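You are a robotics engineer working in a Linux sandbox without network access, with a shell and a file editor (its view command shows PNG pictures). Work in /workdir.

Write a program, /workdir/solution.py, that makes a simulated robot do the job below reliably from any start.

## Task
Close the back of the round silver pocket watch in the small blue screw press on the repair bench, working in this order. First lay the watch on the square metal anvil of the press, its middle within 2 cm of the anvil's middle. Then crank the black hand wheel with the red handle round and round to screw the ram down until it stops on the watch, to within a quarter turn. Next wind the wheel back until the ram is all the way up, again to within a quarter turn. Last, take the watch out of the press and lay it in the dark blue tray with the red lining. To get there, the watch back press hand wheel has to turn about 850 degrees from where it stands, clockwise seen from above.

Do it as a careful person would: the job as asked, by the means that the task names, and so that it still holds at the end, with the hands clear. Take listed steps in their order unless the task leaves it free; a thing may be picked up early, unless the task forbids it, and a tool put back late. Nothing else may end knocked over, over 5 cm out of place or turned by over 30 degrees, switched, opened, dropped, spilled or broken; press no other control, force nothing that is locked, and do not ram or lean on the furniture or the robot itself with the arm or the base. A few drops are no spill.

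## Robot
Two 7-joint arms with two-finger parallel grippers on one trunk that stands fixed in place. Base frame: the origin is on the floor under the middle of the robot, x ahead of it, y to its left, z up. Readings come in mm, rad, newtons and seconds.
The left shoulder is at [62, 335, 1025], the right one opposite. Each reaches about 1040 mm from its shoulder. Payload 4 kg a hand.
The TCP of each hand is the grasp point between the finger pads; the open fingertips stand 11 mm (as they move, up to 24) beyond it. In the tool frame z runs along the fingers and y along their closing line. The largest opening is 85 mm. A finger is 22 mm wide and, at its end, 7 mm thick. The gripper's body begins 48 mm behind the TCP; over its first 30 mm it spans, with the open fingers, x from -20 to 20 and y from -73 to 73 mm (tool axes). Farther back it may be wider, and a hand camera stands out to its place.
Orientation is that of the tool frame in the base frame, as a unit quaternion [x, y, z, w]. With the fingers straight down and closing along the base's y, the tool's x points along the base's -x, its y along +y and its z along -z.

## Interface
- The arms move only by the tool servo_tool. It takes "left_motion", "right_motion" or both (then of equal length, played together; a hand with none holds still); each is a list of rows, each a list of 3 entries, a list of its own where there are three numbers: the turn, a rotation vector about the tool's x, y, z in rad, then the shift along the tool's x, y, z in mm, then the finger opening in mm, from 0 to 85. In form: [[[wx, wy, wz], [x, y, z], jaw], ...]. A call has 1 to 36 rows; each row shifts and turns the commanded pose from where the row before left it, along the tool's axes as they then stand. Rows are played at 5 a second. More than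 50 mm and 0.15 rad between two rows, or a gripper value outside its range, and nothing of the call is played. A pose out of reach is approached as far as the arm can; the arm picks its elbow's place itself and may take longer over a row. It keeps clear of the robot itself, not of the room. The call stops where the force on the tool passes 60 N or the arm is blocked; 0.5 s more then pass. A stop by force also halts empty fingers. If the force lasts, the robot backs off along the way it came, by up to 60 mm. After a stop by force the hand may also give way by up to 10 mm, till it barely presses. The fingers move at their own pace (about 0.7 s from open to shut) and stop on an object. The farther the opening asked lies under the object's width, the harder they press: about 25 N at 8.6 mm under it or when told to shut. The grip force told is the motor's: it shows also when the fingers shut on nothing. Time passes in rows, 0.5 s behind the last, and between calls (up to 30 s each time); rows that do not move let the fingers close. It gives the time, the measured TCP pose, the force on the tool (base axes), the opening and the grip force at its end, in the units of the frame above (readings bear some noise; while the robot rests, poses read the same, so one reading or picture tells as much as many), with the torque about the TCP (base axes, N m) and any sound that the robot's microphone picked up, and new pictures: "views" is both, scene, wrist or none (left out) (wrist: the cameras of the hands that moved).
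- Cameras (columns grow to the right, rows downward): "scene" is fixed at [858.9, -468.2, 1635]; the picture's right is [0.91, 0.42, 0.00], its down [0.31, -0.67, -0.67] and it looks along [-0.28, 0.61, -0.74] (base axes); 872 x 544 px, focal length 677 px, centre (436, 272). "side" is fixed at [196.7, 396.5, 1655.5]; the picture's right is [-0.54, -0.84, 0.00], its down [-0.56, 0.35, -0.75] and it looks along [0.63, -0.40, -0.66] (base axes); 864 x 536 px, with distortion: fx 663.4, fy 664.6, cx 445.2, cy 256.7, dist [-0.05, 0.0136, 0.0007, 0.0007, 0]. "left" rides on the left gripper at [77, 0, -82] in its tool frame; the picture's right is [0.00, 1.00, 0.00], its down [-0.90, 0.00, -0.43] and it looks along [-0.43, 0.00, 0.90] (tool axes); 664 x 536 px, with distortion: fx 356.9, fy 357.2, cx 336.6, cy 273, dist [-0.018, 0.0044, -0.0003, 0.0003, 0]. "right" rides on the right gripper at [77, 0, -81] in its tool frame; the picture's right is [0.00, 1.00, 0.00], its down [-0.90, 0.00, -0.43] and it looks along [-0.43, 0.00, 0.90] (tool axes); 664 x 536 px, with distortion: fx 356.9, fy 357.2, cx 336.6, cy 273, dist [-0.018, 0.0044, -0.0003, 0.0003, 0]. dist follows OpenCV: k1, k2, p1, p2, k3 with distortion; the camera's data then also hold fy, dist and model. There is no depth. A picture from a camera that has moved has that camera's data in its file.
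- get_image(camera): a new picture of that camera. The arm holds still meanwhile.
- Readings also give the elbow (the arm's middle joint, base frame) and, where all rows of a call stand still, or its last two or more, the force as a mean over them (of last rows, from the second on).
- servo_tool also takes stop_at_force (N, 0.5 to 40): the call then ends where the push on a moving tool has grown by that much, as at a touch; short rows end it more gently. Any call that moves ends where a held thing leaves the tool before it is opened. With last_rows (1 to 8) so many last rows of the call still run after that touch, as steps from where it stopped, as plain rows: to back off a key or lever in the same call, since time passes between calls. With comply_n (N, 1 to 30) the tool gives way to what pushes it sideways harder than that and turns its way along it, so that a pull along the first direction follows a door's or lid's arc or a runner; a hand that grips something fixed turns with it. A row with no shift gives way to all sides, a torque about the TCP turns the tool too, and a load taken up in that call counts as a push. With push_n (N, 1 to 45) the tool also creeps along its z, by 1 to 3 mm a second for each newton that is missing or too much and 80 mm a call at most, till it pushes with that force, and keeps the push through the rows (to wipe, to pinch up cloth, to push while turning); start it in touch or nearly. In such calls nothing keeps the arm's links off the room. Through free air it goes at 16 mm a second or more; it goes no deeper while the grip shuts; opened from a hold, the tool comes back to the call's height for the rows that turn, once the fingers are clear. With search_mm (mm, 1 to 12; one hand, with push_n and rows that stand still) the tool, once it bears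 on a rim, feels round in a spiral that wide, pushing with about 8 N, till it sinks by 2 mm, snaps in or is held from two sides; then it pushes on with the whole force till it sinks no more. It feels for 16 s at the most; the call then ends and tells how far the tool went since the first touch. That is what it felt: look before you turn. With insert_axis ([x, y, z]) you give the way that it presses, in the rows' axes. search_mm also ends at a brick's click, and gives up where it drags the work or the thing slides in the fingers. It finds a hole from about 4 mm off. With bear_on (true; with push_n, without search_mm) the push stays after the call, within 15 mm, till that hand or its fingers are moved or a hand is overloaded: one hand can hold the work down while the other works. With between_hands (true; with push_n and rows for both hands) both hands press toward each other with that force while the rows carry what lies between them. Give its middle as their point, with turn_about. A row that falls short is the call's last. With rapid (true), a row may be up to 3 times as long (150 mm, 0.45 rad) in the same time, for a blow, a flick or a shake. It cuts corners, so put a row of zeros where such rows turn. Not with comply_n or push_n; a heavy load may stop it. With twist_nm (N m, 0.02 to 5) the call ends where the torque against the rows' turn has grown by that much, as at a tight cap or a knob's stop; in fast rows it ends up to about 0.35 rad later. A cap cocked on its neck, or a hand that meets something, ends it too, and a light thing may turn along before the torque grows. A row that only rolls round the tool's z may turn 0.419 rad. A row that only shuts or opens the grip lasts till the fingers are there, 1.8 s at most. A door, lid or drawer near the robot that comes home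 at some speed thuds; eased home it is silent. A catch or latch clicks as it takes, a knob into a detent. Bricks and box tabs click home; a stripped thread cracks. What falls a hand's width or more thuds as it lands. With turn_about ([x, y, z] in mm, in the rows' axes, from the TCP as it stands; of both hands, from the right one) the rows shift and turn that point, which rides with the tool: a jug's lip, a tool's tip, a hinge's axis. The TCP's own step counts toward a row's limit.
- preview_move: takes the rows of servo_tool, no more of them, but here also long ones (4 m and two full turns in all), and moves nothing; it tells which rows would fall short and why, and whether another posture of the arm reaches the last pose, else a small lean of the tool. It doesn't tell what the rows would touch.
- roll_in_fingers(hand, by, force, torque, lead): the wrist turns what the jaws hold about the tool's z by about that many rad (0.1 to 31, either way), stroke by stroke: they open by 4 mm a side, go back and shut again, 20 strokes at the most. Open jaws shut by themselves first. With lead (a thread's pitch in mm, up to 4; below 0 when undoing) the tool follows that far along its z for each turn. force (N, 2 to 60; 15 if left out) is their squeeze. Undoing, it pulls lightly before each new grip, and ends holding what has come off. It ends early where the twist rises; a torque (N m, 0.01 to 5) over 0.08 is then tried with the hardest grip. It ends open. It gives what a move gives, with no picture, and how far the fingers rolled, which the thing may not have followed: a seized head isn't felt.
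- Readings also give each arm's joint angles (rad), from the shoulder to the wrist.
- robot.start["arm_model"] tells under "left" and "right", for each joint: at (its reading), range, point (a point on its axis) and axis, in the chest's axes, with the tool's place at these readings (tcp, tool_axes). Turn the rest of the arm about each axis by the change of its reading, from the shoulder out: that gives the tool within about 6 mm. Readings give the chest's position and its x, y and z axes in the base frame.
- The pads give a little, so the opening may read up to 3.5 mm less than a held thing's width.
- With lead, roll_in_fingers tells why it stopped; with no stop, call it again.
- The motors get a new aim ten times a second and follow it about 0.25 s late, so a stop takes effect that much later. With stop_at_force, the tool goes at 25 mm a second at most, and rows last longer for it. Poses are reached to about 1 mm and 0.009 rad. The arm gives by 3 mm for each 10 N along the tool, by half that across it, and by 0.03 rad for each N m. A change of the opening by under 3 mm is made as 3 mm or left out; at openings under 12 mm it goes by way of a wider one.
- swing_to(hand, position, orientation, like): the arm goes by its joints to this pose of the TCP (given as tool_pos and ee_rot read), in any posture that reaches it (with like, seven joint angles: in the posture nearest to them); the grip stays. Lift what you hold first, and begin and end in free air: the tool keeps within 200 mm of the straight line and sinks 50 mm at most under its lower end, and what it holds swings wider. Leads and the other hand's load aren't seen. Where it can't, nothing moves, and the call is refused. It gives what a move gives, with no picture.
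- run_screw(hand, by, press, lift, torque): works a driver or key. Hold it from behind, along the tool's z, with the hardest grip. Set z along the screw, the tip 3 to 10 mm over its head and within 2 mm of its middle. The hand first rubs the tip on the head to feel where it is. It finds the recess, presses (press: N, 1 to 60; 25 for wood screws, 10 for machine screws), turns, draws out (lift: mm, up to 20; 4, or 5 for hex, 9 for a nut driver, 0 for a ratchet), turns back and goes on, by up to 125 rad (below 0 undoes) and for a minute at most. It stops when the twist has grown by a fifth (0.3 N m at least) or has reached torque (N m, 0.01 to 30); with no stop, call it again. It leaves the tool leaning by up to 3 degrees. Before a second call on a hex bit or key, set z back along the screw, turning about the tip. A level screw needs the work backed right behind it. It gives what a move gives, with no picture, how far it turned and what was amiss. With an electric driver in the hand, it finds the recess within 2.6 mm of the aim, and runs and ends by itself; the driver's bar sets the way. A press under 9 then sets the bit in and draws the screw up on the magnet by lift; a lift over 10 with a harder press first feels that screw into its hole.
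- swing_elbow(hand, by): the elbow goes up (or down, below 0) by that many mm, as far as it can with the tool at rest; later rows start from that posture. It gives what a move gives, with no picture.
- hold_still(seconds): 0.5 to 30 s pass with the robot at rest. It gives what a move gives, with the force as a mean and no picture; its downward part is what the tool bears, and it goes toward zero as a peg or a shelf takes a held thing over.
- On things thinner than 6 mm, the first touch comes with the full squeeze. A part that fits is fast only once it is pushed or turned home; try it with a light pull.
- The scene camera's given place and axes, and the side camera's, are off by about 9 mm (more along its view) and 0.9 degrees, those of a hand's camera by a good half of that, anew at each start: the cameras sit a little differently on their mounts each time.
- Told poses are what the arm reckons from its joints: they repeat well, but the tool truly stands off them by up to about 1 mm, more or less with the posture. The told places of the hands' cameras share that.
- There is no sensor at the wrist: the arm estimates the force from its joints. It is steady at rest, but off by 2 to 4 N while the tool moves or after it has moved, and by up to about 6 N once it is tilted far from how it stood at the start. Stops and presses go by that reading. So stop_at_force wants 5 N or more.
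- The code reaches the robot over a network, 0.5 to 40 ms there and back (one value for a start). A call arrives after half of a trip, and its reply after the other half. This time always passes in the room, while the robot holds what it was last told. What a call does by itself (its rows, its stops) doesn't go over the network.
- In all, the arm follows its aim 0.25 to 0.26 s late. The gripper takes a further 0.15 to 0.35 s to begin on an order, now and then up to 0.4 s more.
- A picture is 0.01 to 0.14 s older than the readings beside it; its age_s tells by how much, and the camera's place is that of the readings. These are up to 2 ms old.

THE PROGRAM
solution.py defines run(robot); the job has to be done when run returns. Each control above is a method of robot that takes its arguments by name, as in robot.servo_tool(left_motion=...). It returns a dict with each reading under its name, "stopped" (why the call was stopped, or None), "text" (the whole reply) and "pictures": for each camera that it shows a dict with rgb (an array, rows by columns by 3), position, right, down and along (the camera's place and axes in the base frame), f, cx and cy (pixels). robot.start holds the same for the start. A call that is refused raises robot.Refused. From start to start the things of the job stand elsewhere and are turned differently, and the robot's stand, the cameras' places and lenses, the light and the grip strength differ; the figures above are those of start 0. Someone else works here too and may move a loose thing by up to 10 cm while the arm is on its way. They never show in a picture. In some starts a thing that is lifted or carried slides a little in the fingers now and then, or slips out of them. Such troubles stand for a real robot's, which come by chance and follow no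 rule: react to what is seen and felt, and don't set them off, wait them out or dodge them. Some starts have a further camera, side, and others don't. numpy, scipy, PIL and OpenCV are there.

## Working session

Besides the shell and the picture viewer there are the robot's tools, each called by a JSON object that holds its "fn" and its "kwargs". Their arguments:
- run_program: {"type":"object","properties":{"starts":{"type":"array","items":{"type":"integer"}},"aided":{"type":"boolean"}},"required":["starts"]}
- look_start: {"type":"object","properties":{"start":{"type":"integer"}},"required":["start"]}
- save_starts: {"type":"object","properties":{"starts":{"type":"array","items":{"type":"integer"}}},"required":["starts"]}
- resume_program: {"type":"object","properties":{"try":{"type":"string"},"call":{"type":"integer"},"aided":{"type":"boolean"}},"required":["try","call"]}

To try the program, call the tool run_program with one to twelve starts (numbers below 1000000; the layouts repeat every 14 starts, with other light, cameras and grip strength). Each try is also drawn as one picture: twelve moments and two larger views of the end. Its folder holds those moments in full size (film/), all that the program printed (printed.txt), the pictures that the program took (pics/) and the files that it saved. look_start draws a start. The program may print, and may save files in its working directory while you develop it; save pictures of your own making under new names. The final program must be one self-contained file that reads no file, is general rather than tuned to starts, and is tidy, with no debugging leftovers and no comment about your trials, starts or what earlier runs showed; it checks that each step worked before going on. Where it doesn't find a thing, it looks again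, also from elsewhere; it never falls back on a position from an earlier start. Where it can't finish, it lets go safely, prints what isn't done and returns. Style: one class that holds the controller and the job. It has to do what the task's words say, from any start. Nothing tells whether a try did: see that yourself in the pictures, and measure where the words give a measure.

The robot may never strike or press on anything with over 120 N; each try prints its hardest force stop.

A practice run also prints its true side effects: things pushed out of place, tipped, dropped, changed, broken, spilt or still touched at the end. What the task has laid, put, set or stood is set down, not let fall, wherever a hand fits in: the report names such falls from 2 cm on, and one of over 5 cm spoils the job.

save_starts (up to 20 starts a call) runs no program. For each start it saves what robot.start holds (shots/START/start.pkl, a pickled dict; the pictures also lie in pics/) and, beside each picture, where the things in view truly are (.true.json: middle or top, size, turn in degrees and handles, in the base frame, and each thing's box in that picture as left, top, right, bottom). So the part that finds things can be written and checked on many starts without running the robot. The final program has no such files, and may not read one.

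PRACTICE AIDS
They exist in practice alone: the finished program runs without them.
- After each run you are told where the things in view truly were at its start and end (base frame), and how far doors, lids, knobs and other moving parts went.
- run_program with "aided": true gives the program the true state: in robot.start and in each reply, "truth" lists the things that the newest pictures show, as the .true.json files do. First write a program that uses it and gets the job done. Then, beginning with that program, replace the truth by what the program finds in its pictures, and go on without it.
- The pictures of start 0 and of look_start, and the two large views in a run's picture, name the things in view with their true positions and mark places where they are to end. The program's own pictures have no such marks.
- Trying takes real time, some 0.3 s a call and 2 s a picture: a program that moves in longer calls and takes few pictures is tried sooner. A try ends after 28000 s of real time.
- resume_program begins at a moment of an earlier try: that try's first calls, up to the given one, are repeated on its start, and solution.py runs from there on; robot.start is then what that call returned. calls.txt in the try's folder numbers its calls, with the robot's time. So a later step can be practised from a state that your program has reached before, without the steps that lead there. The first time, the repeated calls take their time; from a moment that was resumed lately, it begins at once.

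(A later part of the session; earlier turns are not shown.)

{"fn": "run_program", "kwargs": {"starts": [1400,2801,4202,5603,7004,14005,28006,42007,70008,140009,280010,700011]}}

```text
start 1400: the program ran to its end; ended at 219 s after 125 calls; force stops 0; side effects: none; picture: runs/021_start1400/film.png
truly, at the start (base frame, mm): pocket watch middle [694.0, 94.0, 859.0], turned -84.0 degrees; watch press anvil top [821.0, 53.0, 880.0], turned -84.0 degrees; watch back press hand wheel middle [827.0, 54.0, 1043.0], turned to 180.0 degrees (shut 0.0, open 1300.0); finished repairs tray top [733.0, -143.0, 856.0], turned 100.0 degrees; light bulb middle [526.0, 484.0, 913.0], turned 96.0 degrees; light bulb middle [600.0, 492.0, 913.0], turned 96.0 degrees; bulb stand middle [563.0, 488.0, 867.0], turned 96.0 degrees; torch cell middle [537.0, 354.0, 877.0], turned -84.0 degrees; gift plaque middle [638.0, -168.0, 856.0], turned -84.0 degrees
truly, at the end (base frame, mm): pocket watch middle [733.0, -141.0, 863.0], turned -91.0 degrees; watch press anvil top [821.0, 53.0, 880.0], turned -84.0 degrees; watch back press hand wheel middle [816.0, 52.0, 1043.0], turned to 0.1 degrees (shut 0.0, open 1300.0); finished repairs tray top [733.0, -143.0, 856.0], turned 100.0 degrees; cell tester probe arm middle [736.0, 325.0, 984.0], turned to 95.0 degrees (shut -2.0, open 95.0); torch cell middle [548.0, 255.0, 877.0], turned -84.0 degrees; torch cell middle [543.0, 304.0, 877.0], turned -84.0 degrees; pocket watch middle [615.0, 141.0, 859.0], turned -79.0 degrees; torch cell middle [537.0, 354.0, 877.0], turned -84.0 degrees; pocket watch middle [626.0, 42.0, 859.0], turned -79.0 degrees; cell tester middle [677.0, 319.0, 891.0], turned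 -84.0 degrees; watch back press ram middle [821.0, 53.0, 953.0], slid to 0.0 (shut 0.0, open 36.0); light bulb middle [526.0, 484.0, 913.0], turned 96.0 degrees; demagnetiser key middle [808.0, 223.0, 896.0], slid to -0.0 (shut 0.0, open 2.0); light bulb middle [600.0, 492.0, 913.0], turned 96.0 degrees; gift plaque middle [650.0, -277.0, 856.0], turned -84.0 degrees
truly, parts that move: watch back press hand wheel turns from 0 (shut) to 1300 (open) degrees: 180 at the start, 0.1 to 1055.3 on the way, 0.1 at the end; cell tester probe arm turns from -2 (shut) to 95 (open) degrees: 95 at the start, 95 to 95 on the way, 95 at the end; watch back press ram slides from 0 (shut) to 36 (open) mm: 5 at the start, 0 to 29.3 on the way, 0 at the end; demagnetiser key slides from 0 (shut) to 2 (open) mm: -0 at the start, -0 to -0 on the way, -0 at the end; watch box lid turns from 0 (shut) to 105 (open) degrees: -0 at the start, -0 to -0 on the way, -0 at the end; watch box lid turns from 0 (shut) to 105 (open) degrees: -0 at the start, -0 to -0 on the way, -0 at the end; bulb tester key slides from 0 (shut) to 2 (open) mm: -0 at the start, -0 to -0 on the way, -0 at the end; engraving pen switch slides from 0 (shut) to 2 (open) mm: -0 at the start, -0 to -0 on the way, -0 at the end
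Done: lay the watch on the anvil
The ram stopped after 874 degrees clockwise.
Done: screw the ram down onto the watch
The ram reached its top after 1055 degrees back.
Done: wind the ram all the way up
Done: lay the watch in the tray

start 2801: the program ran to its end; ended at 268 s after 145 calls; force stops 0; side effects: none; picture: runs/021_start2801/film.png
truly, at the start (base frame, mm): pocket watch middle [753.0, 387.0, 862.0], turned -91.0 degrees; watch press anvil top [842.0, 469.0, 883.0], turned -92.0 degrees; watch back press hand wheel middle [847.0, 469.0, 1046.0], turned to 180.0 degrees (shut 0.0, open 1300.0); finished repairs tray top [759.0, 69.0, 859.0], turned -92.0 degrees; gift plaque middle [586.0, 12.0, 859.0], turned -92.0 degrees; pendant middle [593.0, -83.0, 862.0], turned 148.0 degrees; gift plaque middle [590.0, 122.0, 859.0], turned -92.0 degrees; pendant middle [590.0, -173.0, 862.0], turned 88.0 degrees; solder reel middle [673.0, -91.0, 868.0], turned 88.0 degrees; pocket watch middle [607.0, 332.0, 862.0], turned -87.0 degrees; locket middle [577.0, -263.0, 862.0], turned 68.0 degrees; pocket watch middle [610.0, 431.0, 862.0], turned -87.0 degrees; finished repairs tray middle [759.0, 69.0, 865.0], turned -92.0 degrees
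truly, at the end (base frame, mm): pocket watch middle [756.0, 66.0, 866.0], turned -114.0 degrees; watch press anvil top [842.0, 469.0, 883.0], turned -92.0 degrees; watch back press hand wheel middle [836.0, 469.0, 1046.0], turned to 0.0 degrees (shut 0.0, open 1300.0); finished repairs tray top [759.0, 69.0, 859.0], turned -92.0 degrees; pocket watch middle [610.0, 431.0, 862.0], turned -87.0 degrees; pocket watch middle [607.0, 332.0, 862.0], turned -87.0 degrees; rinsing bowl middle [593.0, -373.0, 881.0], turned 88.0 degrees; locket middle [577.0, -263.0, 862.0], turned 68.0 degrees; watch back press ram middle [842.0, 469.0, 956.0], slid to 0.0 (shut 0.0, open 36.0); engraving pen switch middle [853.0, 222.0, 1025.0], slid to -0.0 (shut 0.0, open 2.0); pendant middle [590.0, -173.0, 862.0], turned 88.0 degrees; engraving pen middle [853.0, 220.0, 943.0], turned -92.0 degrees; tongs middle [526.0, -587.0, 870.0], turned 93.0 degrees
truly, parts that move: watch back press hand wheel turns from 0 (shut) to 1300 (open) degrees: 180 at the start, 0 to 1054.2 on the way, 0 at the end; engraving pen switch slides from 0 (shut) to 2 (open) mm: -0 at the start, -0 to -0 on the way, -0 at the end; watch back press ram slides from 0 (shut) to 36 (open) mm: 5 at the start, 0 to 29.3 on the way, 0 at the end; watch box lid turns from 0 (shut) to 105 (open) degrees: -0 at the start, -0 to -0 on the way, -0 at the end; watch box lid turns from 0 (shut) to 105 (open) degrees: -0 at the start, -0 to -0 on the way, -0 at the end; cell tester probe arm turns from -2 (shut) to 95 (open) degrees: 95 at the start, 95 to 95 on the way, 95 at the end; demagnetiser key slides from 0 (shut) to 2 (open) mm: -0 at the start, -0 to -0 on the way, -0 at the end; repair bench second upper drawer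 slides from 0 (shut) to 340 (open) mm: 0 at the start, 0 to 0 on the way, 0 at the end
Done: lay the watch on the anvil
The ram stopped after 875 degrees clockwise.
Done: screw the ram down onto the watch
The ram reached its top after 1053 degrees back.
Done: wind the ram all the way up
Done: lay the watch in the tray

start 4202: the program ran to its end; ended at 229 s after 127 calls; force stops 0; side effects: none; picture: runs/021_start4202/film.png
truly, at the start (base frame, mm): pocket watch middle [721.0, -233.0, 864.0], turned -163.0 degrees; watch press anvil top [809.0, -324.0, 885.0], turned -131.0 degrees; watch back press hand wheel middle [814.0, -327.0, 1048.0], turned to 180.0 degrees (shut 0.0, open 1300.0); finished repairs tray top [652.0, -372.0, 861.0], turned 130.0 degrees; gift plaque middle [451.0, -367.0, 861.0], turned -131.0 degrees; gift plaque middle [524.0, -285.0, 861.0], turned -131.0 degrees; solder reel middle [452.0, -502.0, 870.0], turned 49.0 degrees; pocket watch middle [670.0, -134.0, 864.0], turned -126.0 degrees; engraving pen switch middle [662.0, -521.0, 1027.0], slid to -0.0 (shut 0.0, open 2.0); pocket watch middle [736.0, -59.0, 864.0], turned -126.0 degrees; pendant middle [267.0, -591.0, 864.0], turned 109.0 degrees; torch cell middle [774.0, 14.0, 882.0], turned -131.0 degrees; engraving pen middle [660.0, -523.0, 945.0], turned -131.0 degrees
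truly, at the end (base frame, mm): pocket watch middle [653.0, -372.0, 868.0], turned -172.0 degrees; watch press anvil top [809.0, -324.0, 885.0], turned -131.0 degrees; watch back press hand wheel middle [805.0, -320.0, 1048.0], turned to 0.8 degrees (shut 0.0, open 1300.0); finished repairs tray top [652.0, -372.0, 861.0], turned 130.0 degrees; engraving pen switch middle [662.0, -521.0, 1027.0], slid to -0.0 (shut 0.0, open 2.0); engraving pen middle [660.0, -523.0, 945.0], turned -131.0 degrees; watch box middle [796.0, -591.0, 1322.0], turned -129.0 degrees; watch box middle [865.0, -504.0, 1322.0], turned -131.0 degrees; watch box lid middle [796.0, -591.0, 1348.0], turned to -0.0 degrees (shut 0.0, open 105.0); watch box lid middle [865.0, -503.0, 1348.0], turned to -0.0 degrees (shut 0.0, open 105.0); watch back press ram middle [809.0, -324.0, 958.0], slid to 0.0 (shut 0.0, open 36.0); gift plaque middle [524.0, -285.0, 861.0], turned -131.0 degrees; finished repairs tray middle [652.0, -372.0, 867.0], turned 130.0 degrees; gift plaque middle [451.0, -367.0, 861.0], turned -131.0 degrees; watch box middle [935.0, -423.0, 1322.0], turned -133.0 degrees; watch box lid middle [935.0, -422.0, 1348.0], turned to -0.0 degrees (shut 0.0, open 105.0)
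truly, parts that move: watch back press hand wheel turns from 0 (shut) to 1300 (open) degrees: 180 at the start, -0 to 1055.3 on the way, 0.8 at the end; engraving pen switch slides from 0 (shut) to 2 (open) mm: -0 at the start, -0 to -0 on the way, -0 at the end; watch back press ram slides from 0 (shut) to 36 (open) mm: 5 at the start, 0 to 29.3 on the way, 0 at the end; watch box lid turns from 0 (shut) to 105 (open) degrees: -0 at the start, -0 to -0 on the way, -0 at the end; watch box lid turns from 0 (shut) to 105 (open) degrees: -0 at the start, -0 to -0 on the way, -0 at the end; watch box lid turns from 0 (shut) to 105 (open) degrees: -0 at the start, -0 to -0 on the way, -0 at the end; demagnetiser key slides from 0 (shut) to 2 (open) mm: -0 at the start, -0 to -0 on the way, -0 at the end; cell tester probe arm turns from -2 (shut) to 95 (open) degrees: 95 at the start, 95 to 95 on the way, 95 at the end
Done: lay the watch on the anvil
The ram stopped after 874 degrees clockwise.
Done: screw the ram down onto the watch
The ram reached its top after 1054 degrees back.
Done: wind the ram all the way up
Done: lay the watch in the tray

start 5603: the program ran to its end; ended at 212 s after 124 calls; force stops 0; side effects: none; picture: runs/021_start5603/film.png
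truly, at the start (base frame, mm): pocket watch middle [751.0, 60.0, 866.0], turned 95.0 degrees; watch press anvil top [896.0, 100.0, 888.0], turned -91.0 degrees; watch back press hand wheel middle [901.0, 100.0, 1050.0], turned to 180.0 degrees (shut 0.0, open 1300.0); finished repairs tray top [765.0, -89.0, 864.0], turned 121.0 degrees; gift plaque middle [616.0, -97.0, 864.0], turned -91.0 degrees; gift plaque middle [615.0, -207.0, 864.0], turned -91.0 degrees; pocket watch middle [630.0, 213.0, 866.0], turned -86.0 degrees; pocket watch middle [629.0, 113.0, 866.0], turned -86.0 degrees
truly, at the end (base frame, mm): pocket watch middle [767.0, -92.0, 870.0], turned 88.0 degrees; watch press anvil top [896.0, 100.0, 888.0], turned -91.0 degrees; watch back press hand wheel middle [890.0, 100.0, 1050.0], turned to 0.0 degrees (shut 0.0, open 1300.0); finished repairs tray top [765.0, -89.0, 864.0], turned 121.0 degrees; pocket watch middle [630.0, 213.0, 866.0], turned -86.0 degrees; pocket watch middle [629.0, 113.0, 866.0], turned -86.0 degrees; torch cell middle [649.0, 333.0, 885.0], turned -91.0 degrees; torch cell middle [649.0, 383.0, 885.0], turned -91.0 degrees; gift plaque middle [615.0, -207.0, 864.0], turned -91.0 degrees; cell tester probe arm middle [844.0, 380.0, 991.0], turned to 95.0 degrees (shut -2.0, open 95.0); torch cell middle [650.0, 433.0, 885.0], turned -91.0 degrees; watch back press ram middle [896.0, 100.0, 961.0], slid to 0.0 (shut 0.0, open 36.0)
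truly, parts that move: watch back press hand wheel turns from 0 (shut) to 1300 (open) degrees: 180 at the start, 0 to 1055.3 on the way, 0 at the end; cell tester probe arm turns from -2 (shut) to 95 (open) degrees: 95 at the start, 95 to 95 on the way, 95 at the end; watch back press ram slides from 0 (shut) to 36 (open) mm: 5 at the start, 0 to 29.3 on the way, 0 at the end; demagnetiser key slides from 0 (shut) to 2 (open) mm: -0 at the start, -0 to -0 on the way, -0 at the end; engraving pen switch slides from 0 (shut) to 2 (open) mm: -0 at the start, -0 to -0 on the way, -0 at the end; repair bench second upper drawer slides from 0 (shut) to 340 (open) mm: 0 at the start, 0 to 0 on the way, 0 at the end; cell charger go key slides from 0 (shut) to 2 (open) mm: -0 at the start, -0 to -0 on the way, -0 at the end; watch box lid turns from 0 (shut) to 105 (open) degrees: -0 at the start, -0 to -0 on the way, -0 at the end
Done: lay the watch on the anvil
The ram stopped after 878 degrees clockwise.
Done: screw the ram down onto the watch
The ram reached its top after 1053 degrees back.
Done: wind the ram all the way up
Done: lay the watch in the tray

start 7004: the program ran to its end; ended at 271 s after 149 calls; force stops 0; side effects: none; picture: runs/021_start7004/film.png
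truly, at the start (base frame, mm): pocket watch middle [811.0, 123.0, 854.0], turned 139.0 degrees; watch press anvil top [834.0, 256.0, 876.0], turned -96.0 degrees; watch back press hand wheel middle [840.0, 255.0, 1038.0], turned to 180.0 degrees (shut 0.0, open 1300.0); finished repairs tray top [729.0, -101.0, 852.0], turned -2.0 degrees; gift plaque middle [550.0, -162.0, 852.0], turned -96.0 degrees; gift plaque middle [561.0, -53.0, 852.0], turned -96.0 degrees; pendant middle [548.0, -278.0, 855.0], turned 144.0 degrees; pocket watch middle [603.0, 255.0, 854.0], turned -91.0 degrees; pocket watch middle [593.0, 155.0, 854.0], turned -91.0 degrees; solder reel middle [629.0, -271.0, 860.0], turned 84.0 degrees
truly, at the end (base frame, mm): pocket watch middle [726.0, -102.0, 858.0], turned 113.0 degrees; watch press anvil top [834.0, 256.0, 876.0], turned -96.0 degrees; watch back press hand wheel middle [829.0, 256.0, 1038.0], turned to 0.2 degrees (shut 0.0, open 1300.0); finished repairs tray top [729.0, -101.0, 852.0], turned -2.0 degrees; pendant middle [539.0, -367.0, 855.0], turned 84.0 degrees; pocket watch middle [603.0, 255.0, 854.0], turned -91.0 degrees; pendant middle [548.0, -278.0, 855.0], turned 144.0 degrees; locket middle [520.0, -456.0, 855.0], turned 64.0 degrees; watch back press ram middle [834.0, 256.0, 948.0], slid to 0.0 (shut 0.0, open 36.0); pocket watch middle [593.0, 155.0, 854.0], turned -91.0 degrees; torch cell middle [609.0, 510.0, 873.0], turned -96.0 degrees; gift plaque middle [550.0, -162.0, 852.0], turned -96.0 degrees; cell tester probe arm middle [808.0, 540.0, 979.0], turned to 95.0 degrees (shut -2.0, open 95.0); solder reel middle [629.0, -271.0, 860.0], turned 84.0 degrees; rinsing bowl middle [528.0, -567.0,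 873.0], turned 84.0 degrees; torch cell middle [614.0, 560.0, 873.0], turned -96.0 degrees
truly, parts that move: watch back press hand wheel turns from 0 (shut) to 1300 (open) degrees: 180 at the start, 0 to 1055.6 on the way, 0.2 at the end; watch back press ram slides from 0 (shut) to 36 (open) mm: 5 at the start, 0 to 29.3 on the way, 0 at the end; cell tester probe arm turns from -2 (shut) to 95 (open) degrees: 95 at the start, 95 to 95 on the way, 95 at the end; watch box lid turns from 0 (shut) to 105 (open) degrees: -0 at the start, -0 to -0 on the way, -0 at the end; demagnetiser key slides from 0 (shut) to 2 (open) mm: -0 at the start, -0 to -0 on the way, -0 at the end; engraving pen switch slides from 0 (shut) to 2 (open) mm: -0 at the start, -0 to -0 on the way, -0 at the end; watch box lid turns from 0 (shut) to 105 (open) degrees: -0 at the start, -0 to -0 on the way, -0 at the end; watch box lid turns from 0 (shut) to 105 (open) degrees: -0 at the start, -0 to -0 on the way, -0 at the end
Done: lay the watch on the anvil
The ram stopped after 875 degrees clockwise.
Done: screw the ram down onto the watch
The ram reached its top after 1054 degrees back.
Done: wind the ram all the way up
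Done: lay the watch in the tray

start 14005: the program ran to its end; ended at 250 s after 136 calls; force stops 0; side effects: none; picture: runs/021_start14005/film.png
truly, at the start (base frame, mm): pocket watch middle [751.0, -249.0, 847.0], turned 15.0 degrees; watch press anvil top [958.0, -119.0, 868.0], turned -132.0 degrees; watch back press hand wheel middle [962.0, -122.0, 1031.0], turned to 180.0 degrees (shut 0.0, open 1300.0); finished repairs tray top [599.0, -323.0, 844.0], turned 47.0 degrees; pendant middle [410.0, -376.0, 847.0], turned 108.0 degrees; gift plaque middle [480.0, -285.0, 844.0], turned -132.0 degrees; solder reel middle [479.0, -420.0, 853.0], turned 48.0 degrees; pendant middle [349.0, -443.0, 847.0], turned 48.0 degrees; gift plaque middle [554.0, -204.0, 844.0], turned -132.0 degrees; finished repairs tray middle [599.0, -323.0, 850.0], turned 47.0 degrees; locket middle [281.0, -502.0, 847.0], turned 28.0 degrees
truly, at the end (base frame, mm): pocket watch middle [599.0, -320.0, 851.0], turned 33.0 degrees; watch press anvil top [958.0, -119.0, 868.0], turned -132.0 degrees; watch back press hand wheel middle [954.0, -115.0, 1031.0], turned to 1.0 degrees (shut 0.0, open 1300.0); finished repairs tray top [599.0, -323.0, 844.0], turned 47.0 degrees; engraving pen switch middle [806.0, -314.0, 1010.0], slid to -0.0 (shut 0.0, open 2.0); gift plaque middle [554.0, -204.0, 844.0], turned -132.0 degrees; engraving pen middle [805.0, -315.0, 928.0], turned -132.0 degrees; gift plaque middle [480.0, -285.0, 844.0], turned -132.0 degrees; finished repairs tray middle [599.0, -323.0, 850.0], turned 47.0 degrees; watch box middle [940.0, -386.0, 1305.0], turned -130.0 degrees; solder reel middle [479.0, -420.0, 853.0], turned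 48.0 degrees; watch box lid middle [940.0, -386.0, 1331.0], turned to -0.0 degrees (shut 0.0, open 105.0); soldering iron middle [656.0, -581.0, 962.0], turned 48.0 degrees; pendant middle [410.0, -376.0, 847.0], turned 108.0 degrees; soldering station switch middle [675.0, -469.0, 867.0], slid to -0.0 (shut 0.0, open 2.0); anklet bells drawer middle [716.0, -654.0, 1225.0], slid to 0.0 (shut 0.0, open 115.0)
truly, parts that move: watch back press hand wheel turns from 0 (shut) to 1300 (open) degrees: 180 at the start, 0 to 1055.5 on the way, 1 at the end; engraving pen switch slides from 0 (shut) to 2 (open) mm: -0 at the start, -0 to -0 on the way, -0 at the end; watch box lid turns from 0 (shut) to 105 (open) degrees: -0 at the start, -0 to -0 on the way, -0 at the end; soldering station switch slides from 0 (shut) to 2 (open) mm: -0 at the start, -0 to -0 on the way, -0 at the end; watch back press ram slides from 0 (shut) to 36 (open) mm: 5 at the start, 0 to 29.3 on the way, 0 at the end; demagnetiser key slides from 0 (shut) to 2 (open) mm: -0 at the start, -0 to -0 on the way, -0 at the end; watch box lid turns from 0 (shut) to 105 (open) degrees: -0 at the start, -0 to -0 on the way, -0 at the end; watch box lid turns from 0 (shut) to 105 (open) degrees: -0 at the start, -0 to -0 on the way, -0 at the end
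Done: lay the watch on the anvil
The ram stopped after 872 degrees clockwise.
Done: screw the ram down onto the watch
The ram reached its top after 1053 degrees back.
Done: wind the ram all the way up
Done: lay the watch in the tray

start 28006: the program ran to its end; ended at 214 s after 123 calls; force stops 0; side effects: none; picture: runs/021_start28006/film.png
truly, at the start (base frame, mm): pocket watch middle [781.0, 33.0, 851.0], turned 169.0 degrees; watch press anvil top [869.0, 106.0, 872.0], turned -85.0 degrees; watch back press hand wheel middle [874.0, 107.0, 1035.0], turned to 180.0 degrees (shut 0.0, open 1300.0); finished repairs tray top [771.0, -109.0, 848.0], turned 146.0 degrees; torch cell middle [598.0, 312.0, 869.0], turned -85.0 degrees; pocket watch middle [634.0, 144.0, 851.0], turned -80.0 degrees; pocket watch middle [643.0, 45.0, 851.0], turned -80.0 degrees; torch cell middle [593.0, 362.0, 869.0], turned -85.0 degrees
truly, at the end (base frame, mm): pocket watch middle [776.0, -110.0, 855.0], turned 98.0 degrees; watch press anvil top [869.0, 106.0, 872.0], turned -85.0 degrees; watch back press hand wheel middle [863.0, 106.0, 1035.0], turned to 0.6 degrees (shut 0.0, open 1300.0); finished repairs tray top [771.0, -109.0, 848.0], turned 146.0 degrees; torch cell middle [598.0, 312.0, 869.0], turned -85.0 degrees; pocket watch middle [634.0, 144.0, 851.0], turned -80.0 degrees; torch cell middle [593.0, 362.0, 869.0], turned -85.0 degrees; cell tester probe arm middle [787.0, 380.0, 975.0], turned to 95.0 degrees (shut -2.0, open 95.0); pocket watch middle [643.0, 45.0, 851.0], turned -80.0 degrees; torch cell middle [589.0, 411.0, 869.0], turned -85.0 degrees; watch back press ram middle [869.0, 106.0, 945.0], slid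 to 0.0 (shut 0.0, open 36.0); cell tester middle [728.0, 374.0, 883.0], turned -85.0 degrees
truly, parts that move: watch back press hand wheel turns from 0 (shut) to 1300 (open) degrees: 180 at the start, 0.1 to 1055.9 on the way, 0.6 at the end; cell tester probe arm turns from -2 (shut) to 95 (open) degrees: 95 at the start, 95 to 95 on the way, 95 at the end; watch back press ram slides from 0 (shut) to 36 (open) mm: 5 at the start, 0 to 29.3 on the way, 0 at the end; demagnetiser key slides from 0 (shut) to 2 (open) mm: -0 at the start, -0 to -0 on the way, -0 at the end; bulb tester key slides from 0 (shut) to 2 (open) mm: -0 at the start, -0 to -0 on the way, -0 at the end; engraving pen switch slides from 0 (shut) to 2 (open) mm: -0 at the start, -0 to -0 on the way, -0 at the end; repair bench second upper drawer slides from 0 (shut) to 340 (open) mm: 0 at the start, 0 to 0 on the way, 0 at the end; cell charger go key slides from 0 (shut) to 2 (open) mm: -0 at the start, -0 to -0 on the way, -0 at the end
Done: lay the watch on the anvil
The ram stopped after 875 degrees clockwise.
Done: screw the ram down onto the watch
The ram reached its top after 1055 degrees back.
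Done: wind the ram all the way up
Done: lay the watch in the tray

start 42007: the program ran to its end; ended at 239 s after 131 calls; force stops 0; side effects: none; picture: runs/021_start42007/film.png
truly, at the start (base frame, mm): pocket watch middle [770.0, 342.0, 857.0], turned -131.0 degrees; watch press anvil top [831.0, 434.0, 879.0], turned -95.0 degrees; watch back press hand wheel middle [837.0, 433.0, 1041.0], turned to 180.0 degrees (shut 0.0, open 1300.0); finished repairs tray top [667.0, 160.0, 855.0], turned 87.0 degrees; pocket watch middle [591.0, 331.0, 857.0], turned -90.0 degrees; gift plaque middle [552.0, 13.0, 855.0], turned -95.0 degrees; pocket watch middle [600.0, 431.0, 857.0], turned -90.0 degrees; pendant middle [551.0, -103.0, 858.0], turned 145.0 degrees; gift plaque middle [562.0, 123.0, 855.0], turned -95.0 degrees; pendant middle [543.0, -193.0, 858.0], turned 85.0 degrees; solder reel middle [632.0, -94.0, 863.0], turned 85.0 degrees
truly, at the end (base frame, mm): pocket watch middle [666.0, 159.0, 861.0], turned -139.0 degrees; watch press anvil top [831.0, 434.0, 879.0], turned -95.0 degrees; watch back press hand wheel middle [826.0, 434.0, 1041.0], turned to 0.0 degrees (shut 0.0, open 1300.0); finished repairs tray top [667.0, 160.0, 855.0], turned 87.0 degrees; pocket watch middle [600.0, 431.0, 857.0], turned -90.0 degrees; pocket watch middle [591.0, 331.0, 857.0], turned -90.0 degrees; rinsing bowl middle [535.0, -393.0, 876.0], turned 85.0 degrees; locket middle [525.0, -281.0, 858.0], turned 65.0 degrees; watch back press ram middle [831.0, 434.0, 951.0], slid to 0.0 (shut 0.0, open 36.0); engraving pen switch middle [829.0, 187.0, 1021.0], slid to -0.0 (shut 0.0, open 2.0); pendant middle [543.0, -193.0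, 858.0], turned 85.0 degrees; engraving pen middle [829.0, 185.0, 939.0], turned -95.0 degrees; tongs middle [456.0, -602.0, 866.0], turned 90.0 degrees; finished repairs tray middle [667.0, 160.0, 861.0], turned 87.0 degrees; pendant middle [551.0, -103.0, 858.0], turned 145.0 degrees; watch box middle [983.0, 322.0, 1316.0], turned -95.0 degrees
truly, parts that move: watch back press hand wheel turns from 0 (shut) to 1300 (open) degrees: 180 at the start, 0 to 1056.8 on the way, 0 at the end; watch back press ram slides from 0 (shut) to 36 (open) mm: 5 at the start, 0 to 29.3 on the way, 0 at the end; engraving pen switch slides from 0 (shut) to 2 (open) mm: -0 at the start, -0 to -0 on the way, -0 at the end; watch box lid turns from 0 (shut) to 105 (open) degrees: -0 at the start, -0 to -0 on the way, -0 at the end; watch box lid turns from 0 (shut) to 105 (open) degrees: -0 at the start, -0 to -0 on the way, -0 at the end; cell tester probe arm turns from -2 (shut) to 95 (open) degrees: 95 at the start, 95 to 95 on the way, 95 at the end; demagnetiser key slides from 0 (shut) to 2 (open) mm: -0 at the start, -0 to -0 on the way, -0 at the end; repair bench second upper drawer slides from 0 (shut) to 340 (open) mm: 0 at the start, 0 to 0 on the way, 0 at the end
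Done: lay the watch on the anvil
The ram stopped after 875 degrees clockwise.
Done: screw the ram down onto the watch
The ram reached its top after 1052 degrees back.
Done: wind the ram all the way up
Done: lay the watch in the tray

start 70008: the program ran to its end; ended at 224 s after 128 calls; force stops 0; side effects: none; picture: runs/021_start70008/film.png
truly, at the start (base frame, mm): pocket watch middle [781.0, -155.0, 865.0], turned 119.0 degrees; watch press anvil top [933.0, -268.0, 887.0], turned -142.0 degrees; watch back press hand wheel middle [936.0, -273.0, 1049.0], turned to 180.0 degrees (shut 0.0, open 1300.0); finished repairs tray top [657.0, -311.0, 863.0], turned -15.0 degrees; pendant middle [350.0, -433.0, 866.0], turned 98.0 degrees; solder reel middle [498.0, -377.0, 871.0], turned 38.0 degrees; pendant middle [280.0, -488.0, 866.0], turned 38.0 degrees; soldering iron middle [560.0, -675.0, 981.0], turned 38.0 degrees; soldering iron lead middle [494.0, -656.0, 930.0]; locket middle [203.0, -536.0, 866.0], turned 18.0 degrees; gift plaque middle [521.0, -245.0, 863.0], turned -142.0 degrees; soldering station switch middle [596.0, -568.0, 886.0], slid to -0.0 (shut 0.0, open 2.0); engraving pen switch middle [752.0, -436.0, 1029.0], slid to -0.0 (shut 0.0, open 2.0); gift plaque middle [607.0, -177.0, 863.0], turned -142.0 degrees; end caps drawer middle [607.0, -757.0, 1165.0], slid to 0.0 (shut 0.0, open 115.0); anklet bells drawer middle [607.0, -757.0, 1243.0], slid to 0.0 (shut 0.0, open 115.0)
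truly, at the end (base frame, mm): pocket watch middle [659.0, -312.0, 869.0], turned 103.0 degrees; watch press anvil top [933.0, -268.0, 887.0], turned -142.0 degrees; watch back press hand wheel middle [930.0, -264.0, 1049.0], turned to 1.8 degrees (shut 0.0, open 1300.0); finished repairs tray top [657.0, -311.0, 863.0], turned -15.0 degrees; engraving pen switch middle [752.0, -436.0, 1029.0], slid to -0.0 (shut 0.0, open 2.0); engraving pen middle [750.0, -437.0, 947.0], turned -142.0 degrees; solder reel middle [498.0, -377.0, 871.0], turned 38.0 degrees; gift plaque middle [521.0, -245.0, 863.0], turned -142.0 degrees; finished repairs tray middle [657.0, -311.0, 869.0], turned -15.0 degrees; watch box middle [871.0, -529.0, 1324.0], turned -140.0 degrees; watch box lid middle [871.0, -529.0, 1349.0], turned to -0.0 degrees (shut 0.0, open 105.0); gift plaque middle [607.0, -177.0, 863.0], turned -142.0 degrees; soldering iron middle [560.0, -675.0, 981.0], turned 38.0 degrees; watch box middle [955.0, -455.0, 1324.0], turned -142.0 degrees; soldering station switch middle [596.0, -568.0, 886.0], slid to -0.0 (shut 0.0, open 2.0); watch box lid middle [955.0, -455.0, 1349.0], turned to -0.0 degrees (shut 0.0, open 105.0)
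truly, parts that move: watch back press hand wheel turns from 0 (shut) to 1300 (open) degrees: 180 at the start, -0 to 1054.4 on the way, 1.8 at the end; soldering station switch slides from 0 (shut) to 2 (open) mm: -0 at the start, -0 to -0 on the way, -0 at the end; engraving pen switch slides from 0 (shut) to 2 (open) mm: -0 at the start, -0 to -0 on the way, -0 at the end; end caps drawer slides from 0 (shut) to 115 (open) mm: 0 at the start, 0 to 0 on the way, 0 at the end; anklet bells drawer slides from 0 (shut) to 115 (open) mm: 0 at the start, 0 to 0 on the way, 0 at the end; watch box lid turns from 0 (shut) to 105 (open) degrees: -0 at the start, -0 to -0 on the way, -0 at the end; watch box lid turns from 0 (shut) to 105 (open) degrees: -0 at the start, -0 to -0 on the way, -0 at the end; watch box lid turns from 0 (shut) to 105 (open) degrees: -0 at the start, -0 to -0 on the way, -0 at the end
Done: lay the watch on the anvil
The ram stopped after 876 degrees clockwise.
Done: screw the ram down onto the watch
The ram reached its top after 1053 degrees back.
Done: wind the ram all the way up
Done: lay the watch in the tray

start 140009: the program ran to its end; ended at 294 s after 152 calls; force stops 0; side effects: none; picture: runs/021_start140009/film.png
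truly, at the start (base frame, mm): pocket watch middle [792.0, -95.0, 865.0], turned 87.0 degrees; watch press anvil top [910.0, -209.0, 886.0], turned -134.0 degrees; watch back press hand wheel middle [914.0, -213.0, 1049.0], turned to 180.0 degrees (shut 0.0, open 1300.0); finished repairs tray top [700.0, -265.0, 862.0], turned -69.0 degrees; pendant middle [357.0, -455.0, 865.0], turned 106.0 degrees; solder reel middle [564.0, -354.0, 871.0], turned 46.0 degrees; pendant middle [294.0, -520.0, 865.0], turned 46.0 degrees; gift plaque middle [568.0, -220.0, 862.0], turned -134.0 degrees; locket middle [225.0, -578.0, 865.0], turned 26.0 degrees; engraving pen switch middle [754.0, -401.0, 1028.0], slid to -0.0 (shut 0.0, open 2.0)
truly, at the end (base frame, mm): pocket watch middle [702.0, -264.0, 869.0], turned 84.0 degrees; watch press anvil top [910.0, -209.0, 886.0], turned -134.0 degrees; watch back press hand wheel middle [906.0, -205.0, 1049.0], turned to 0.0 degrees (shut 0.0, open 1300.0); finished repairs tray top [700.0, -265.0, 862.0], turned -69.0 degrees; engraving pen switch middle [754.0, -401.0, 1028.0], slid to -0.0 (shut 0.0, open 2.0); engraving pen middle [753.0, -402.0, 946.0], turned -134.0 degrees; solder reel middle [564.0, -354.0, 871.0], turned 46.0 degrees; gift plaque middle [568.0, -220.0, 862.0], turned -134.0 degrees; finished repairs tray middle [700.0, -265.0, 868.0], turned -69.0 degrees; watch box middle [886.0, -476.0, 1323.0], turned -131.0 degrees; watch box lid middle [886.0, -476.0, 1349.0], turned to -0.0 degrees (shut 0.0, open 105.0); gift plaque middle [644.0, -140.0, 862.0], turned -134.0 degrees; watch box middle [958.0, -391.0, 1323.0], turned -133.0 degrees; watch box lid middle [958.0, -391.0, 1349.0], turned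 to -0.0 degrees (shut 0.0, open 105.0); soldering iron middle [598.0, -665.0, 980.0], turned 46.0 degrees; watch back press ram middle [910.0, -209.0, 959.0], slid to 0.0 (shut 0.0, open 36.0)
truly, parts that move: watch back press hand wheel turns from 0 (shut) to 1300 (open) degrees: 180 at the start, 0 to 1054.9 on the way, 0 at the end; engraving pen switch slides from 0 (shut) to 2 (open) mm: -0 at the start, -0 to -0 on the way, -0 at the end; watch box lid turns from 0 (shut) to 105 (open) degrees: -0 at the start, -0 to -0 on the way, -0 at the end; watch back press ram slides from 0 (shut) to 36 (open) mm: 5 at the start, 0 to 29.3 on the way, 0 at the end; watch box lid turns from 0 (shut) to 105 (open) degrees: -0 at the start, -0 to -0 on the way, -0 at the end; watch box lid turns from 0 (shut) to 105 (open) degrees: -0 at the start, -0 to -0 on the way, -0 at the end; demagnetiser key slides from 0 (shut) to 2 (open) mm: -0 at the start, -0 to -0 on the way, -0 at the end; cell tester probe arm turns from -2 (shut) to 95 (open) degrees: 95 at the start, 95 to 95 on the way, 95 at the end
Done: lay the watch on the anvil
The ram stopped after 881 degrees clockwise.
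Done: screw the ram down onto the watch
The ram reached its top after 1055 degrees back.
Done: wind the ram all the way up
Done: lay the watch in the tray

start 280010: the program ran to its end; ended at 236 s after 127 calls; force stops 0; side effects: none; picture: runs/021_start280010/film.png
truly, at the start (base frame, mm): pocket watch middle [763.0, 106.0, 859.0], turned -64.0 degrees; watch press anvil top [848.0, 147.0, 881.0], turned -91.0 degrees; watch back press hand wheel middle [853.0, 147.0, 1043.0], turned to 180.0 degrees (shut 0.0, open 1300.0); finished repairs tray top [732.0, -197.0, 857.0], turned 1.0 degrees; gift plaque middle [604.0, -96.0, 857.0], turned -91.0 degrees; gift plaque middle [602.0, -206.0, 857.0], turned -91.0 degrees; pocket watch middle [619.0, 214.0, 859.0], turned -86.0 degrees; pocket watch middle [617.0, 114.0, 859.0], turned -86.0 degrees
truly, at the end (base frame, mm): pocket watch middle [732.0, -200.0, 863.0], turned -99.0 degrees; watch press anvil top [848.0, 147.0, 881.0], turned -91.0 degrees; watch back press hand wheel middle [843.0, 147.0, 1043.0], turned to 0.0 degrees (shut 0.0, open 1300.0); finished repairs tray top [732.0, -197.0, 857.0], turned 1.0 degrees; pocket watch middle [619.0, 214.0, 859.0], turned -86.0 degrees; torch cell middle [602.0, 381.0, 878.0], turned -91.0 degrees; cell tester probe arm middle [798.0, 428.0, 984.0], turned to 95.0 degrees (shut -2.0, open 95.0); pocket watch middle [617.0, 114.0, 859.0], turned -86.0 degrees; torch cell middle [603.0, 431.0, 878.0], turned -91.0 degrees; watch back press ram middle [848.0, 147.0, 954.0], slid to 0.0 (shut 0.0, open 36.0); pendant middle [608.0, -409.0, 860.0], turned 149.0 degrees; gift plaque middle [602.0, -206.0, 857.0], turned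 -91.0 degrees; torch cell middle [604.0, 481.0, 878.0], turned -91.0 degrees; pendant middle [607.0, -499.0, 860.0], turned 89.0 degrees; cell tester middle [738.0, 429.0, 892.0], turned -91.0 degrees
truly, parts that move: watch back press hand wheel turns from 0 (shut) to 1300 (open) degrees: 180 at the start, 0 to 1055.4 on the way, 0 at the end; watch back press ram slides from 0 (shut) to 36 (open) mm: 5 at the start, 0 to 29.3 on the way, 0 at the end; cell tester probe arm turns from -2 (shut) to 95 (open) degrees: 95 at the start, 95 to 95 on the way, 95 at the end; demagnetiser key slides from 0 (shut) to 2 (open) mm: -0 at the start, -0 to -0 on the way, -0 at the end; engraving pen switch slides from 0 (shut) to 2 (open) mm: -0 at the start, -0 to -0 on the way, -0 at the end; watch box lid turns from 0 (shut) to 105 (open) degrees: -0 at the start, -0 to -0 on the way, -0 at the end; repair bench second upper drawer slides from 0 (shut) to 340 (open) mm: 0 at the start, 0 to 0 on the way, 0 at the end; cell charger go key slides from 0 (shut) to 2 (open) mm: -0 at the start, -0 to -0 on the way, -0 at the end
Done: lay the watch on the anvil
The ram stopped after 876 degrees clockwise.
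Done: screw the ram down onto the watch
The ram reached its top after 1058 degrees back.
Done: wind the ram all the way up
Done: lay the watch in the tray

start 700011: the program ran to its end; ended at 236 s after 130 calls; force stops 0; side effects: none; picture: runs/021_start700011/film.png
truly, at the start (base frame, mm): pocket watch middle [894.0, 15.0, 855.0], turned 38.0 degrees; watch press anvil top [928.0, -146.0, 877.0], turned -131.0 degrees; watch back press hand wheel middle [932.0, -149.0, 1039.0], turned to 180.0 degrees (shut 0.0, open 1300.0); finished repairs tray top [732.0, -205.0, 853.0], turned -14.0 degrees; pendant middle [387.0, -418.0, 856.0], turned 109.0 degrees; solder reel middle [567.0, -332.0, 861.0], turned 49.0 degrees; gift plaque middle [565.0, -198.0, 853.0], turned -131.0 degrees; pendant middle [328.0, -486.0, 856.0], turned 49.0 degrees; gift plaque middle [637.0, -115.0, 853.0], turned -131.0 degrees; engraving pen switch middle [781.0, -345.0, 1019.0], slid to -0.0 (shut 0.0, open 2.0)
truly, at the end (base frame, mm): pocket watch middle [733.0, -205.0, 859.0], turned 35.0 degrees; watch press anvil top [928.0, -146.0, 877.0], turned -131.0 degrees; watch back press hand wheel middle [924.0, -142.0, 1039.0], turned to 0.5 degrees (shut 0.0, open 1300.0); finished repairs tray top [732.0, -205.0, 853.0], turned -14.0 degrees; engraving pen switch middle [781.0, -345.0, 1019.0], slid to -0.0 (shut 0.0, open 2.0); gift plaque middle [565.0, -198.0, 853.0], turned -131.0 degrees; solder reel middle [567.0, -332.0, 861.0], turned 49.0 degrees; engraving pen middle [780.0, -346.0, 937.0], turned -131.0 degrees; gift plaque middle [637.0, -115.0, 853.0], turned -131.0 degrees; finished repairs tray middle [732.0, -205.0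, 859.0], turned -14.0 degrees; watch box middle [917.0, -413.0, 1314.0], turned -129.0 degrees; watch box lid middle [917.0, -413.0, 1339.0], turned to -0.0 degrees (shut 0.0, open 105.0); pendant middle [387.0, -418.0, 856.0], turned 109.0 degrees
truly, parts that move: watch back press hand wheel turns from 0 (shut) to 1300 (open) degrees: 180 at the start, 0 to 1055.3 on the way, 0.5 at the end; engraving pen switch slides from 0 (shut) to 2 (open) mm: -0 at the start, -0 to -0 on the way, -0 at the end; watch box lid turns from 0 (shut) to 105 (open) degrees: -0 at the start, -0 to -0 on the way, -0 at the end; soldering station switch slides from 0 (shut) to 2 (open) mm: -0 at the start, -0 to -0 on the way, -0 at the end; watch box lid turns from 0 (shut) to 105 (open) degrees: -0 at the start, -0 to -0 on the way, -0 at the end; watch box lid turns from 0 (shut) to 105 (open) degrees: -0 at the start, -0 to -0 on the way, -0 at the end; watch back press ram slides from 0 (shut) to 36 (open) mm: 5 at the start, 0 to 29.3 on the way, 0 at the end; demagnetiser key slides from 0 (shut) to 2 (open) mm: -0 at the start, -0 to -0 on the way, -0 at the end
Done: lay the watch on the anvil
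The ram stopped after 878 degrees clockwise.
Done: screw the ram down onto the watch
The ram reached its top after 1054 degrees back.
Done: wind the ram all the way up
Done: lay the watch in the tray
```

```bash
cd /workdir; cmp solution.py dev/final_v1.py && echo same; ls -d runs/021*; for d in runs/021*; do echo "$d: $(wc -l < $d/calls.txt) calls; printed: $(cat $d/printed.txt | tr '\n' '|' | cut -c1-400)"; done; ls runs/021_start2801
```

```text
same
runs/021_start1400
runs/021_start140009
runs/021_start14005
runs/021_start280010
runs/021_start28006
runs/021_start2801
runs/021_start42007
runs/021_start4202
runs/021_start5603
runs/021_start700011
runs/021_start70008
runs/021_start7004
runs/021_start1400: 125 calls; printed: Done: lay the watch on the anvil|The ram stopped after 874 degrees clockwise.|Done: screw the ram down onto the watch|The ram reached its top after 1055 degrees back.|Done: wind the ram all the way up|Done: lay the watch in the tray|
runs/021_start140009: 152 calls; printed: Done: lay the watch on the anvil|The ram stopped after 881 degrees clockwise.|Done: screw the ram down onto the watch|The ram reached its top after 1055 degrees back.|Done: wind the ram all the way up|Done: lay the watch in the tray|
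runs/021_start14005: 136 calls; printed: Done: lay the watch on the anvil|The ram stopped after 872 degrees clockwise.|Done: screw the ram down onto the watch|The ram reached its top after 1053 degrees back.|Done: wind the ram all the way up|Done: lay the watch in the tray|
runs/021_start280010: 127 calls; printed: Done: lay the watch on the anvil|The ram stopped after 876 degrees clockwise.|Done: screw the ram down onto the watch|The ram reached its top after 1058 degrees back.|Done: wind the ram all the way up|Done: lay the watch in the tray|
runs/021_start28006: 123 calls; printed: Done: lay the watch on the anvil|The ram stopped after 875 degrees clockwise.|Done: screw the ram down onto the watch|The ram reached its top after 1055 degrees back.|Done: wind the ram all the way up|Done: lay the watch in the tray|
runs/021_start2801: 145 calls; printed: Done: lay the watch on the anvil|The ram stopped after 875 degrees clockwise.|Done: screw the ram down onto the watch|The ram reached its top after 1053 degrees back.|Done: wind the ram all the way up|Done: lay the watch in the tray|
runs/021_start42007: 131 calls; printed: Done: lay the watch on the anvil|The ram stopped after 875 degrees clockwise.|Done: screw the ram down onto the watch|The ram reached its top after 1052 degrees back.|Done: wind the ram all the way up|Done: lay the watch in the tray|
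runs/021_start4202: 127 calls; printed: Done: lay the watch on the anvil|The ram stopped after 874 degrees clockwise.|Done: screw the ram down onto the watch|The ram reached its top after 1054 degrees back.|Done: wind the ram all the way up|Done: lay the watch in the tray|
runs/021_start5603: 124 calls; printed: Done: lay the watch on the anvil|The ram stopped after 878 degrees clockwise.|Done: screw the ram down onto the watch|The ram reached its top after 1053 degrees back.|Done: wind the ram all the way up|Done: lay the watch in the tray|
runs/021_start700011: 130 calls; printed: Done: lay the watch on the anvil|The ram stopped after 878 degrees clockwise.|Done: screw the ram down onto the watch|The ram reached its top after 1054 degrees back.|Done: wind the ram all the way up|Done: lay the watch in the tray|
runs/021_start70008: 128 calls; printed: Done: lay the watch on the anvil|The ram stopped after 876 degrees clockwise.|Done: screw the ram down onto the watch|The ram reached its top after 1053 degrees back.|Done: wind the ram all the way up|Done: lay the watch in the tray|
runs/021_start7004: 149 calls; printed: Done: lay the watch on the anvil|The ram stopped after 875 degrees clockwise.|Done: screw the ram down onto the watch|The ram reached its top after 1054 degrees back.|Done: wind the ram all the way up|Done: lay the watch in the tray|
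calls.txt
film
film.png
pics
printed.txt
solution.py
```

```bash
cd /workdir; cat runs/021_start140009/calls.txt | cut -c1-160
```

```text
1 5.3 s swing_to
2 6.0 s servo_tool
3 11.9 s swing_to
4 19.4 s swing_to
5 20.4 s swing_to
6 20.5 s get_image
7 21.7 s servo_tool
8 23.8 s swing_to
9 23.8 s get_image
10 25.3 s servo_tool
11 27.0 s swing_to
12 27.0 s get_image
13 27.8 s servo_tool
14 29.6 s swing_to
15 29.6 s get_image
16 34.7 s servo_tool
17 36.8 s swing_to
18 41.5 s swing_to
19 44.3 s swing_to
20 45.9 s servo_tool
21 46.6 s servo_tool
22 46.6 s get_image
23 48.6 s servo_tool
24 48.6 s get_image
25 50.9 s servo_tool
26 52.4 s servo_tool
27 54.6 s servo_tool
28 56.0 s servo_tool
29 56.0 s get_image
30 61.2 s servo_tool
31 63.4 s servo_tool
32 64.8 s servo_tool
33 67.1 s servo_tool
34 69.6 s servo_tool
35 69.6 s get_image
36 72.0 s servo_tool
37 74.8 s swing_to
38 80.3 s swing_to
39 82.7 s swing_to
40 84.2 s servo_tool
41 84.2 s get_image
42 85.8 s servo_tool
43 88.5 s servo_tool
44 91.2 s servo_tool
45 92.7 s servo_tool
46 94.7 s servo_tool
47 94.7 s get_image
48 99.4 s servo_tool
49 99.4 s get_image
50 104.0 s servo_tool
51 104.0 s get_image
52 108.5 s servo_tool
53 108.5 s get_image
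54 113.2 s servo_tool
55 113.3 s get_image
56 117.8 s servo_tool
57 117.8 s get_image
58 122.2 s servo_tool
59 122.3 s get_image
60 123.7 s servo_tool
61 123.7 s get_image
62 125.3 s servo_tool
63 126.1 s servo_tool
64 132.0 s servo_tool
65 133.7 s servo_tool
66 133.8 s get_image
67 136.7 s servo_tool
68 136.7 s get_image
69 138.5 s servo_tool
70 139.4 s servo_tool
71 145.4 s servo_tool
72 147.1 s servo_tool
73 147.2 s get_image
74 148.9 s servo_tool
75 150.1 s servo_tool
76 156.1 s servo_tool
77 157.8 s servo_tool
78 157.8 s get_image
79 157.9 s get_image
80 159.7 s servo_tool
81 160.8 s servo_tool
82 166.7 s servo_tool
83 168.4 s servo_tool
84 168.4 s get_image
85 173.0 s servo_tool
86 173.0 s get_image
87 174.7 s servo_tool
88 174.7 s get_image
89 176.3 s servo_tool
90 177.0 s servo_tool
91 179.3 s servo_tool
92 180.9 s servo_tool
93 181.0 s get_image
94 184.8 s servo_tool
95 184.8 s get_image
96 186.4 s servo_tool
97 187.1 s servo_tool
98 188.6 s servo_tool
99 190.6 s servo_tool
100 190.6 s get_image
101 194.8 s servo_tool
102 194.8 s get_image
103 199.8 s servo_tool
104 199.8 s get_image
105 204.8 s servo_tool
106 204.9 s get_image
107 209.6 s servo_tool
108 209.6 s get_image
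109 214.1 s servo_tool
110 214.1 s get_image
111 219.3 s servo_tool
112 219.3 s get_image
113 221.5 s servo_tool
114 221.6 s get_image
115 223.1 s servo_tool
116 223.9 s servo_tool
117 229.8 s servo_tool
118 231.3 s servo_tool
119 231.4 s get_image
120 233.2 s servo_tool
121 234.2 s servo_tool
122 240.2 s servo_tool
123 242.1 s servo_tool
124 242.1 s get_image
125 244.3 s servo_tool
126 246.6 s servo_tool
127 248.2 s servo_tool
128 251.3 s swing_to
129 257.0 s swing_to
130 259.8 s swing_to
131 261.6 s servo_tool
132 261.6 s get_image
133 263.0 s servo_tool
134 263.7 s servo_tool
135 263.8 s get_image
136 265.2 s servo_tool
137 265.2 s get_image
138 269.9 s servo_tool
139 271.4 s servo_tool
140 276.8 s servo_tool
141 279.1 s servo_tool
142 279.2 s get_image
143 280.8 s servo_tool
144 280.9 s get_image
145 285.4 s servo_tool
146 286.1 s servo_tool
147 287.6 s servo_tool
148 289.5 s servo_tool
149 289.6 s get_image
150 289.9 s get_image
151 291.5 s servo_tool
152 293.9 s swing_to
```

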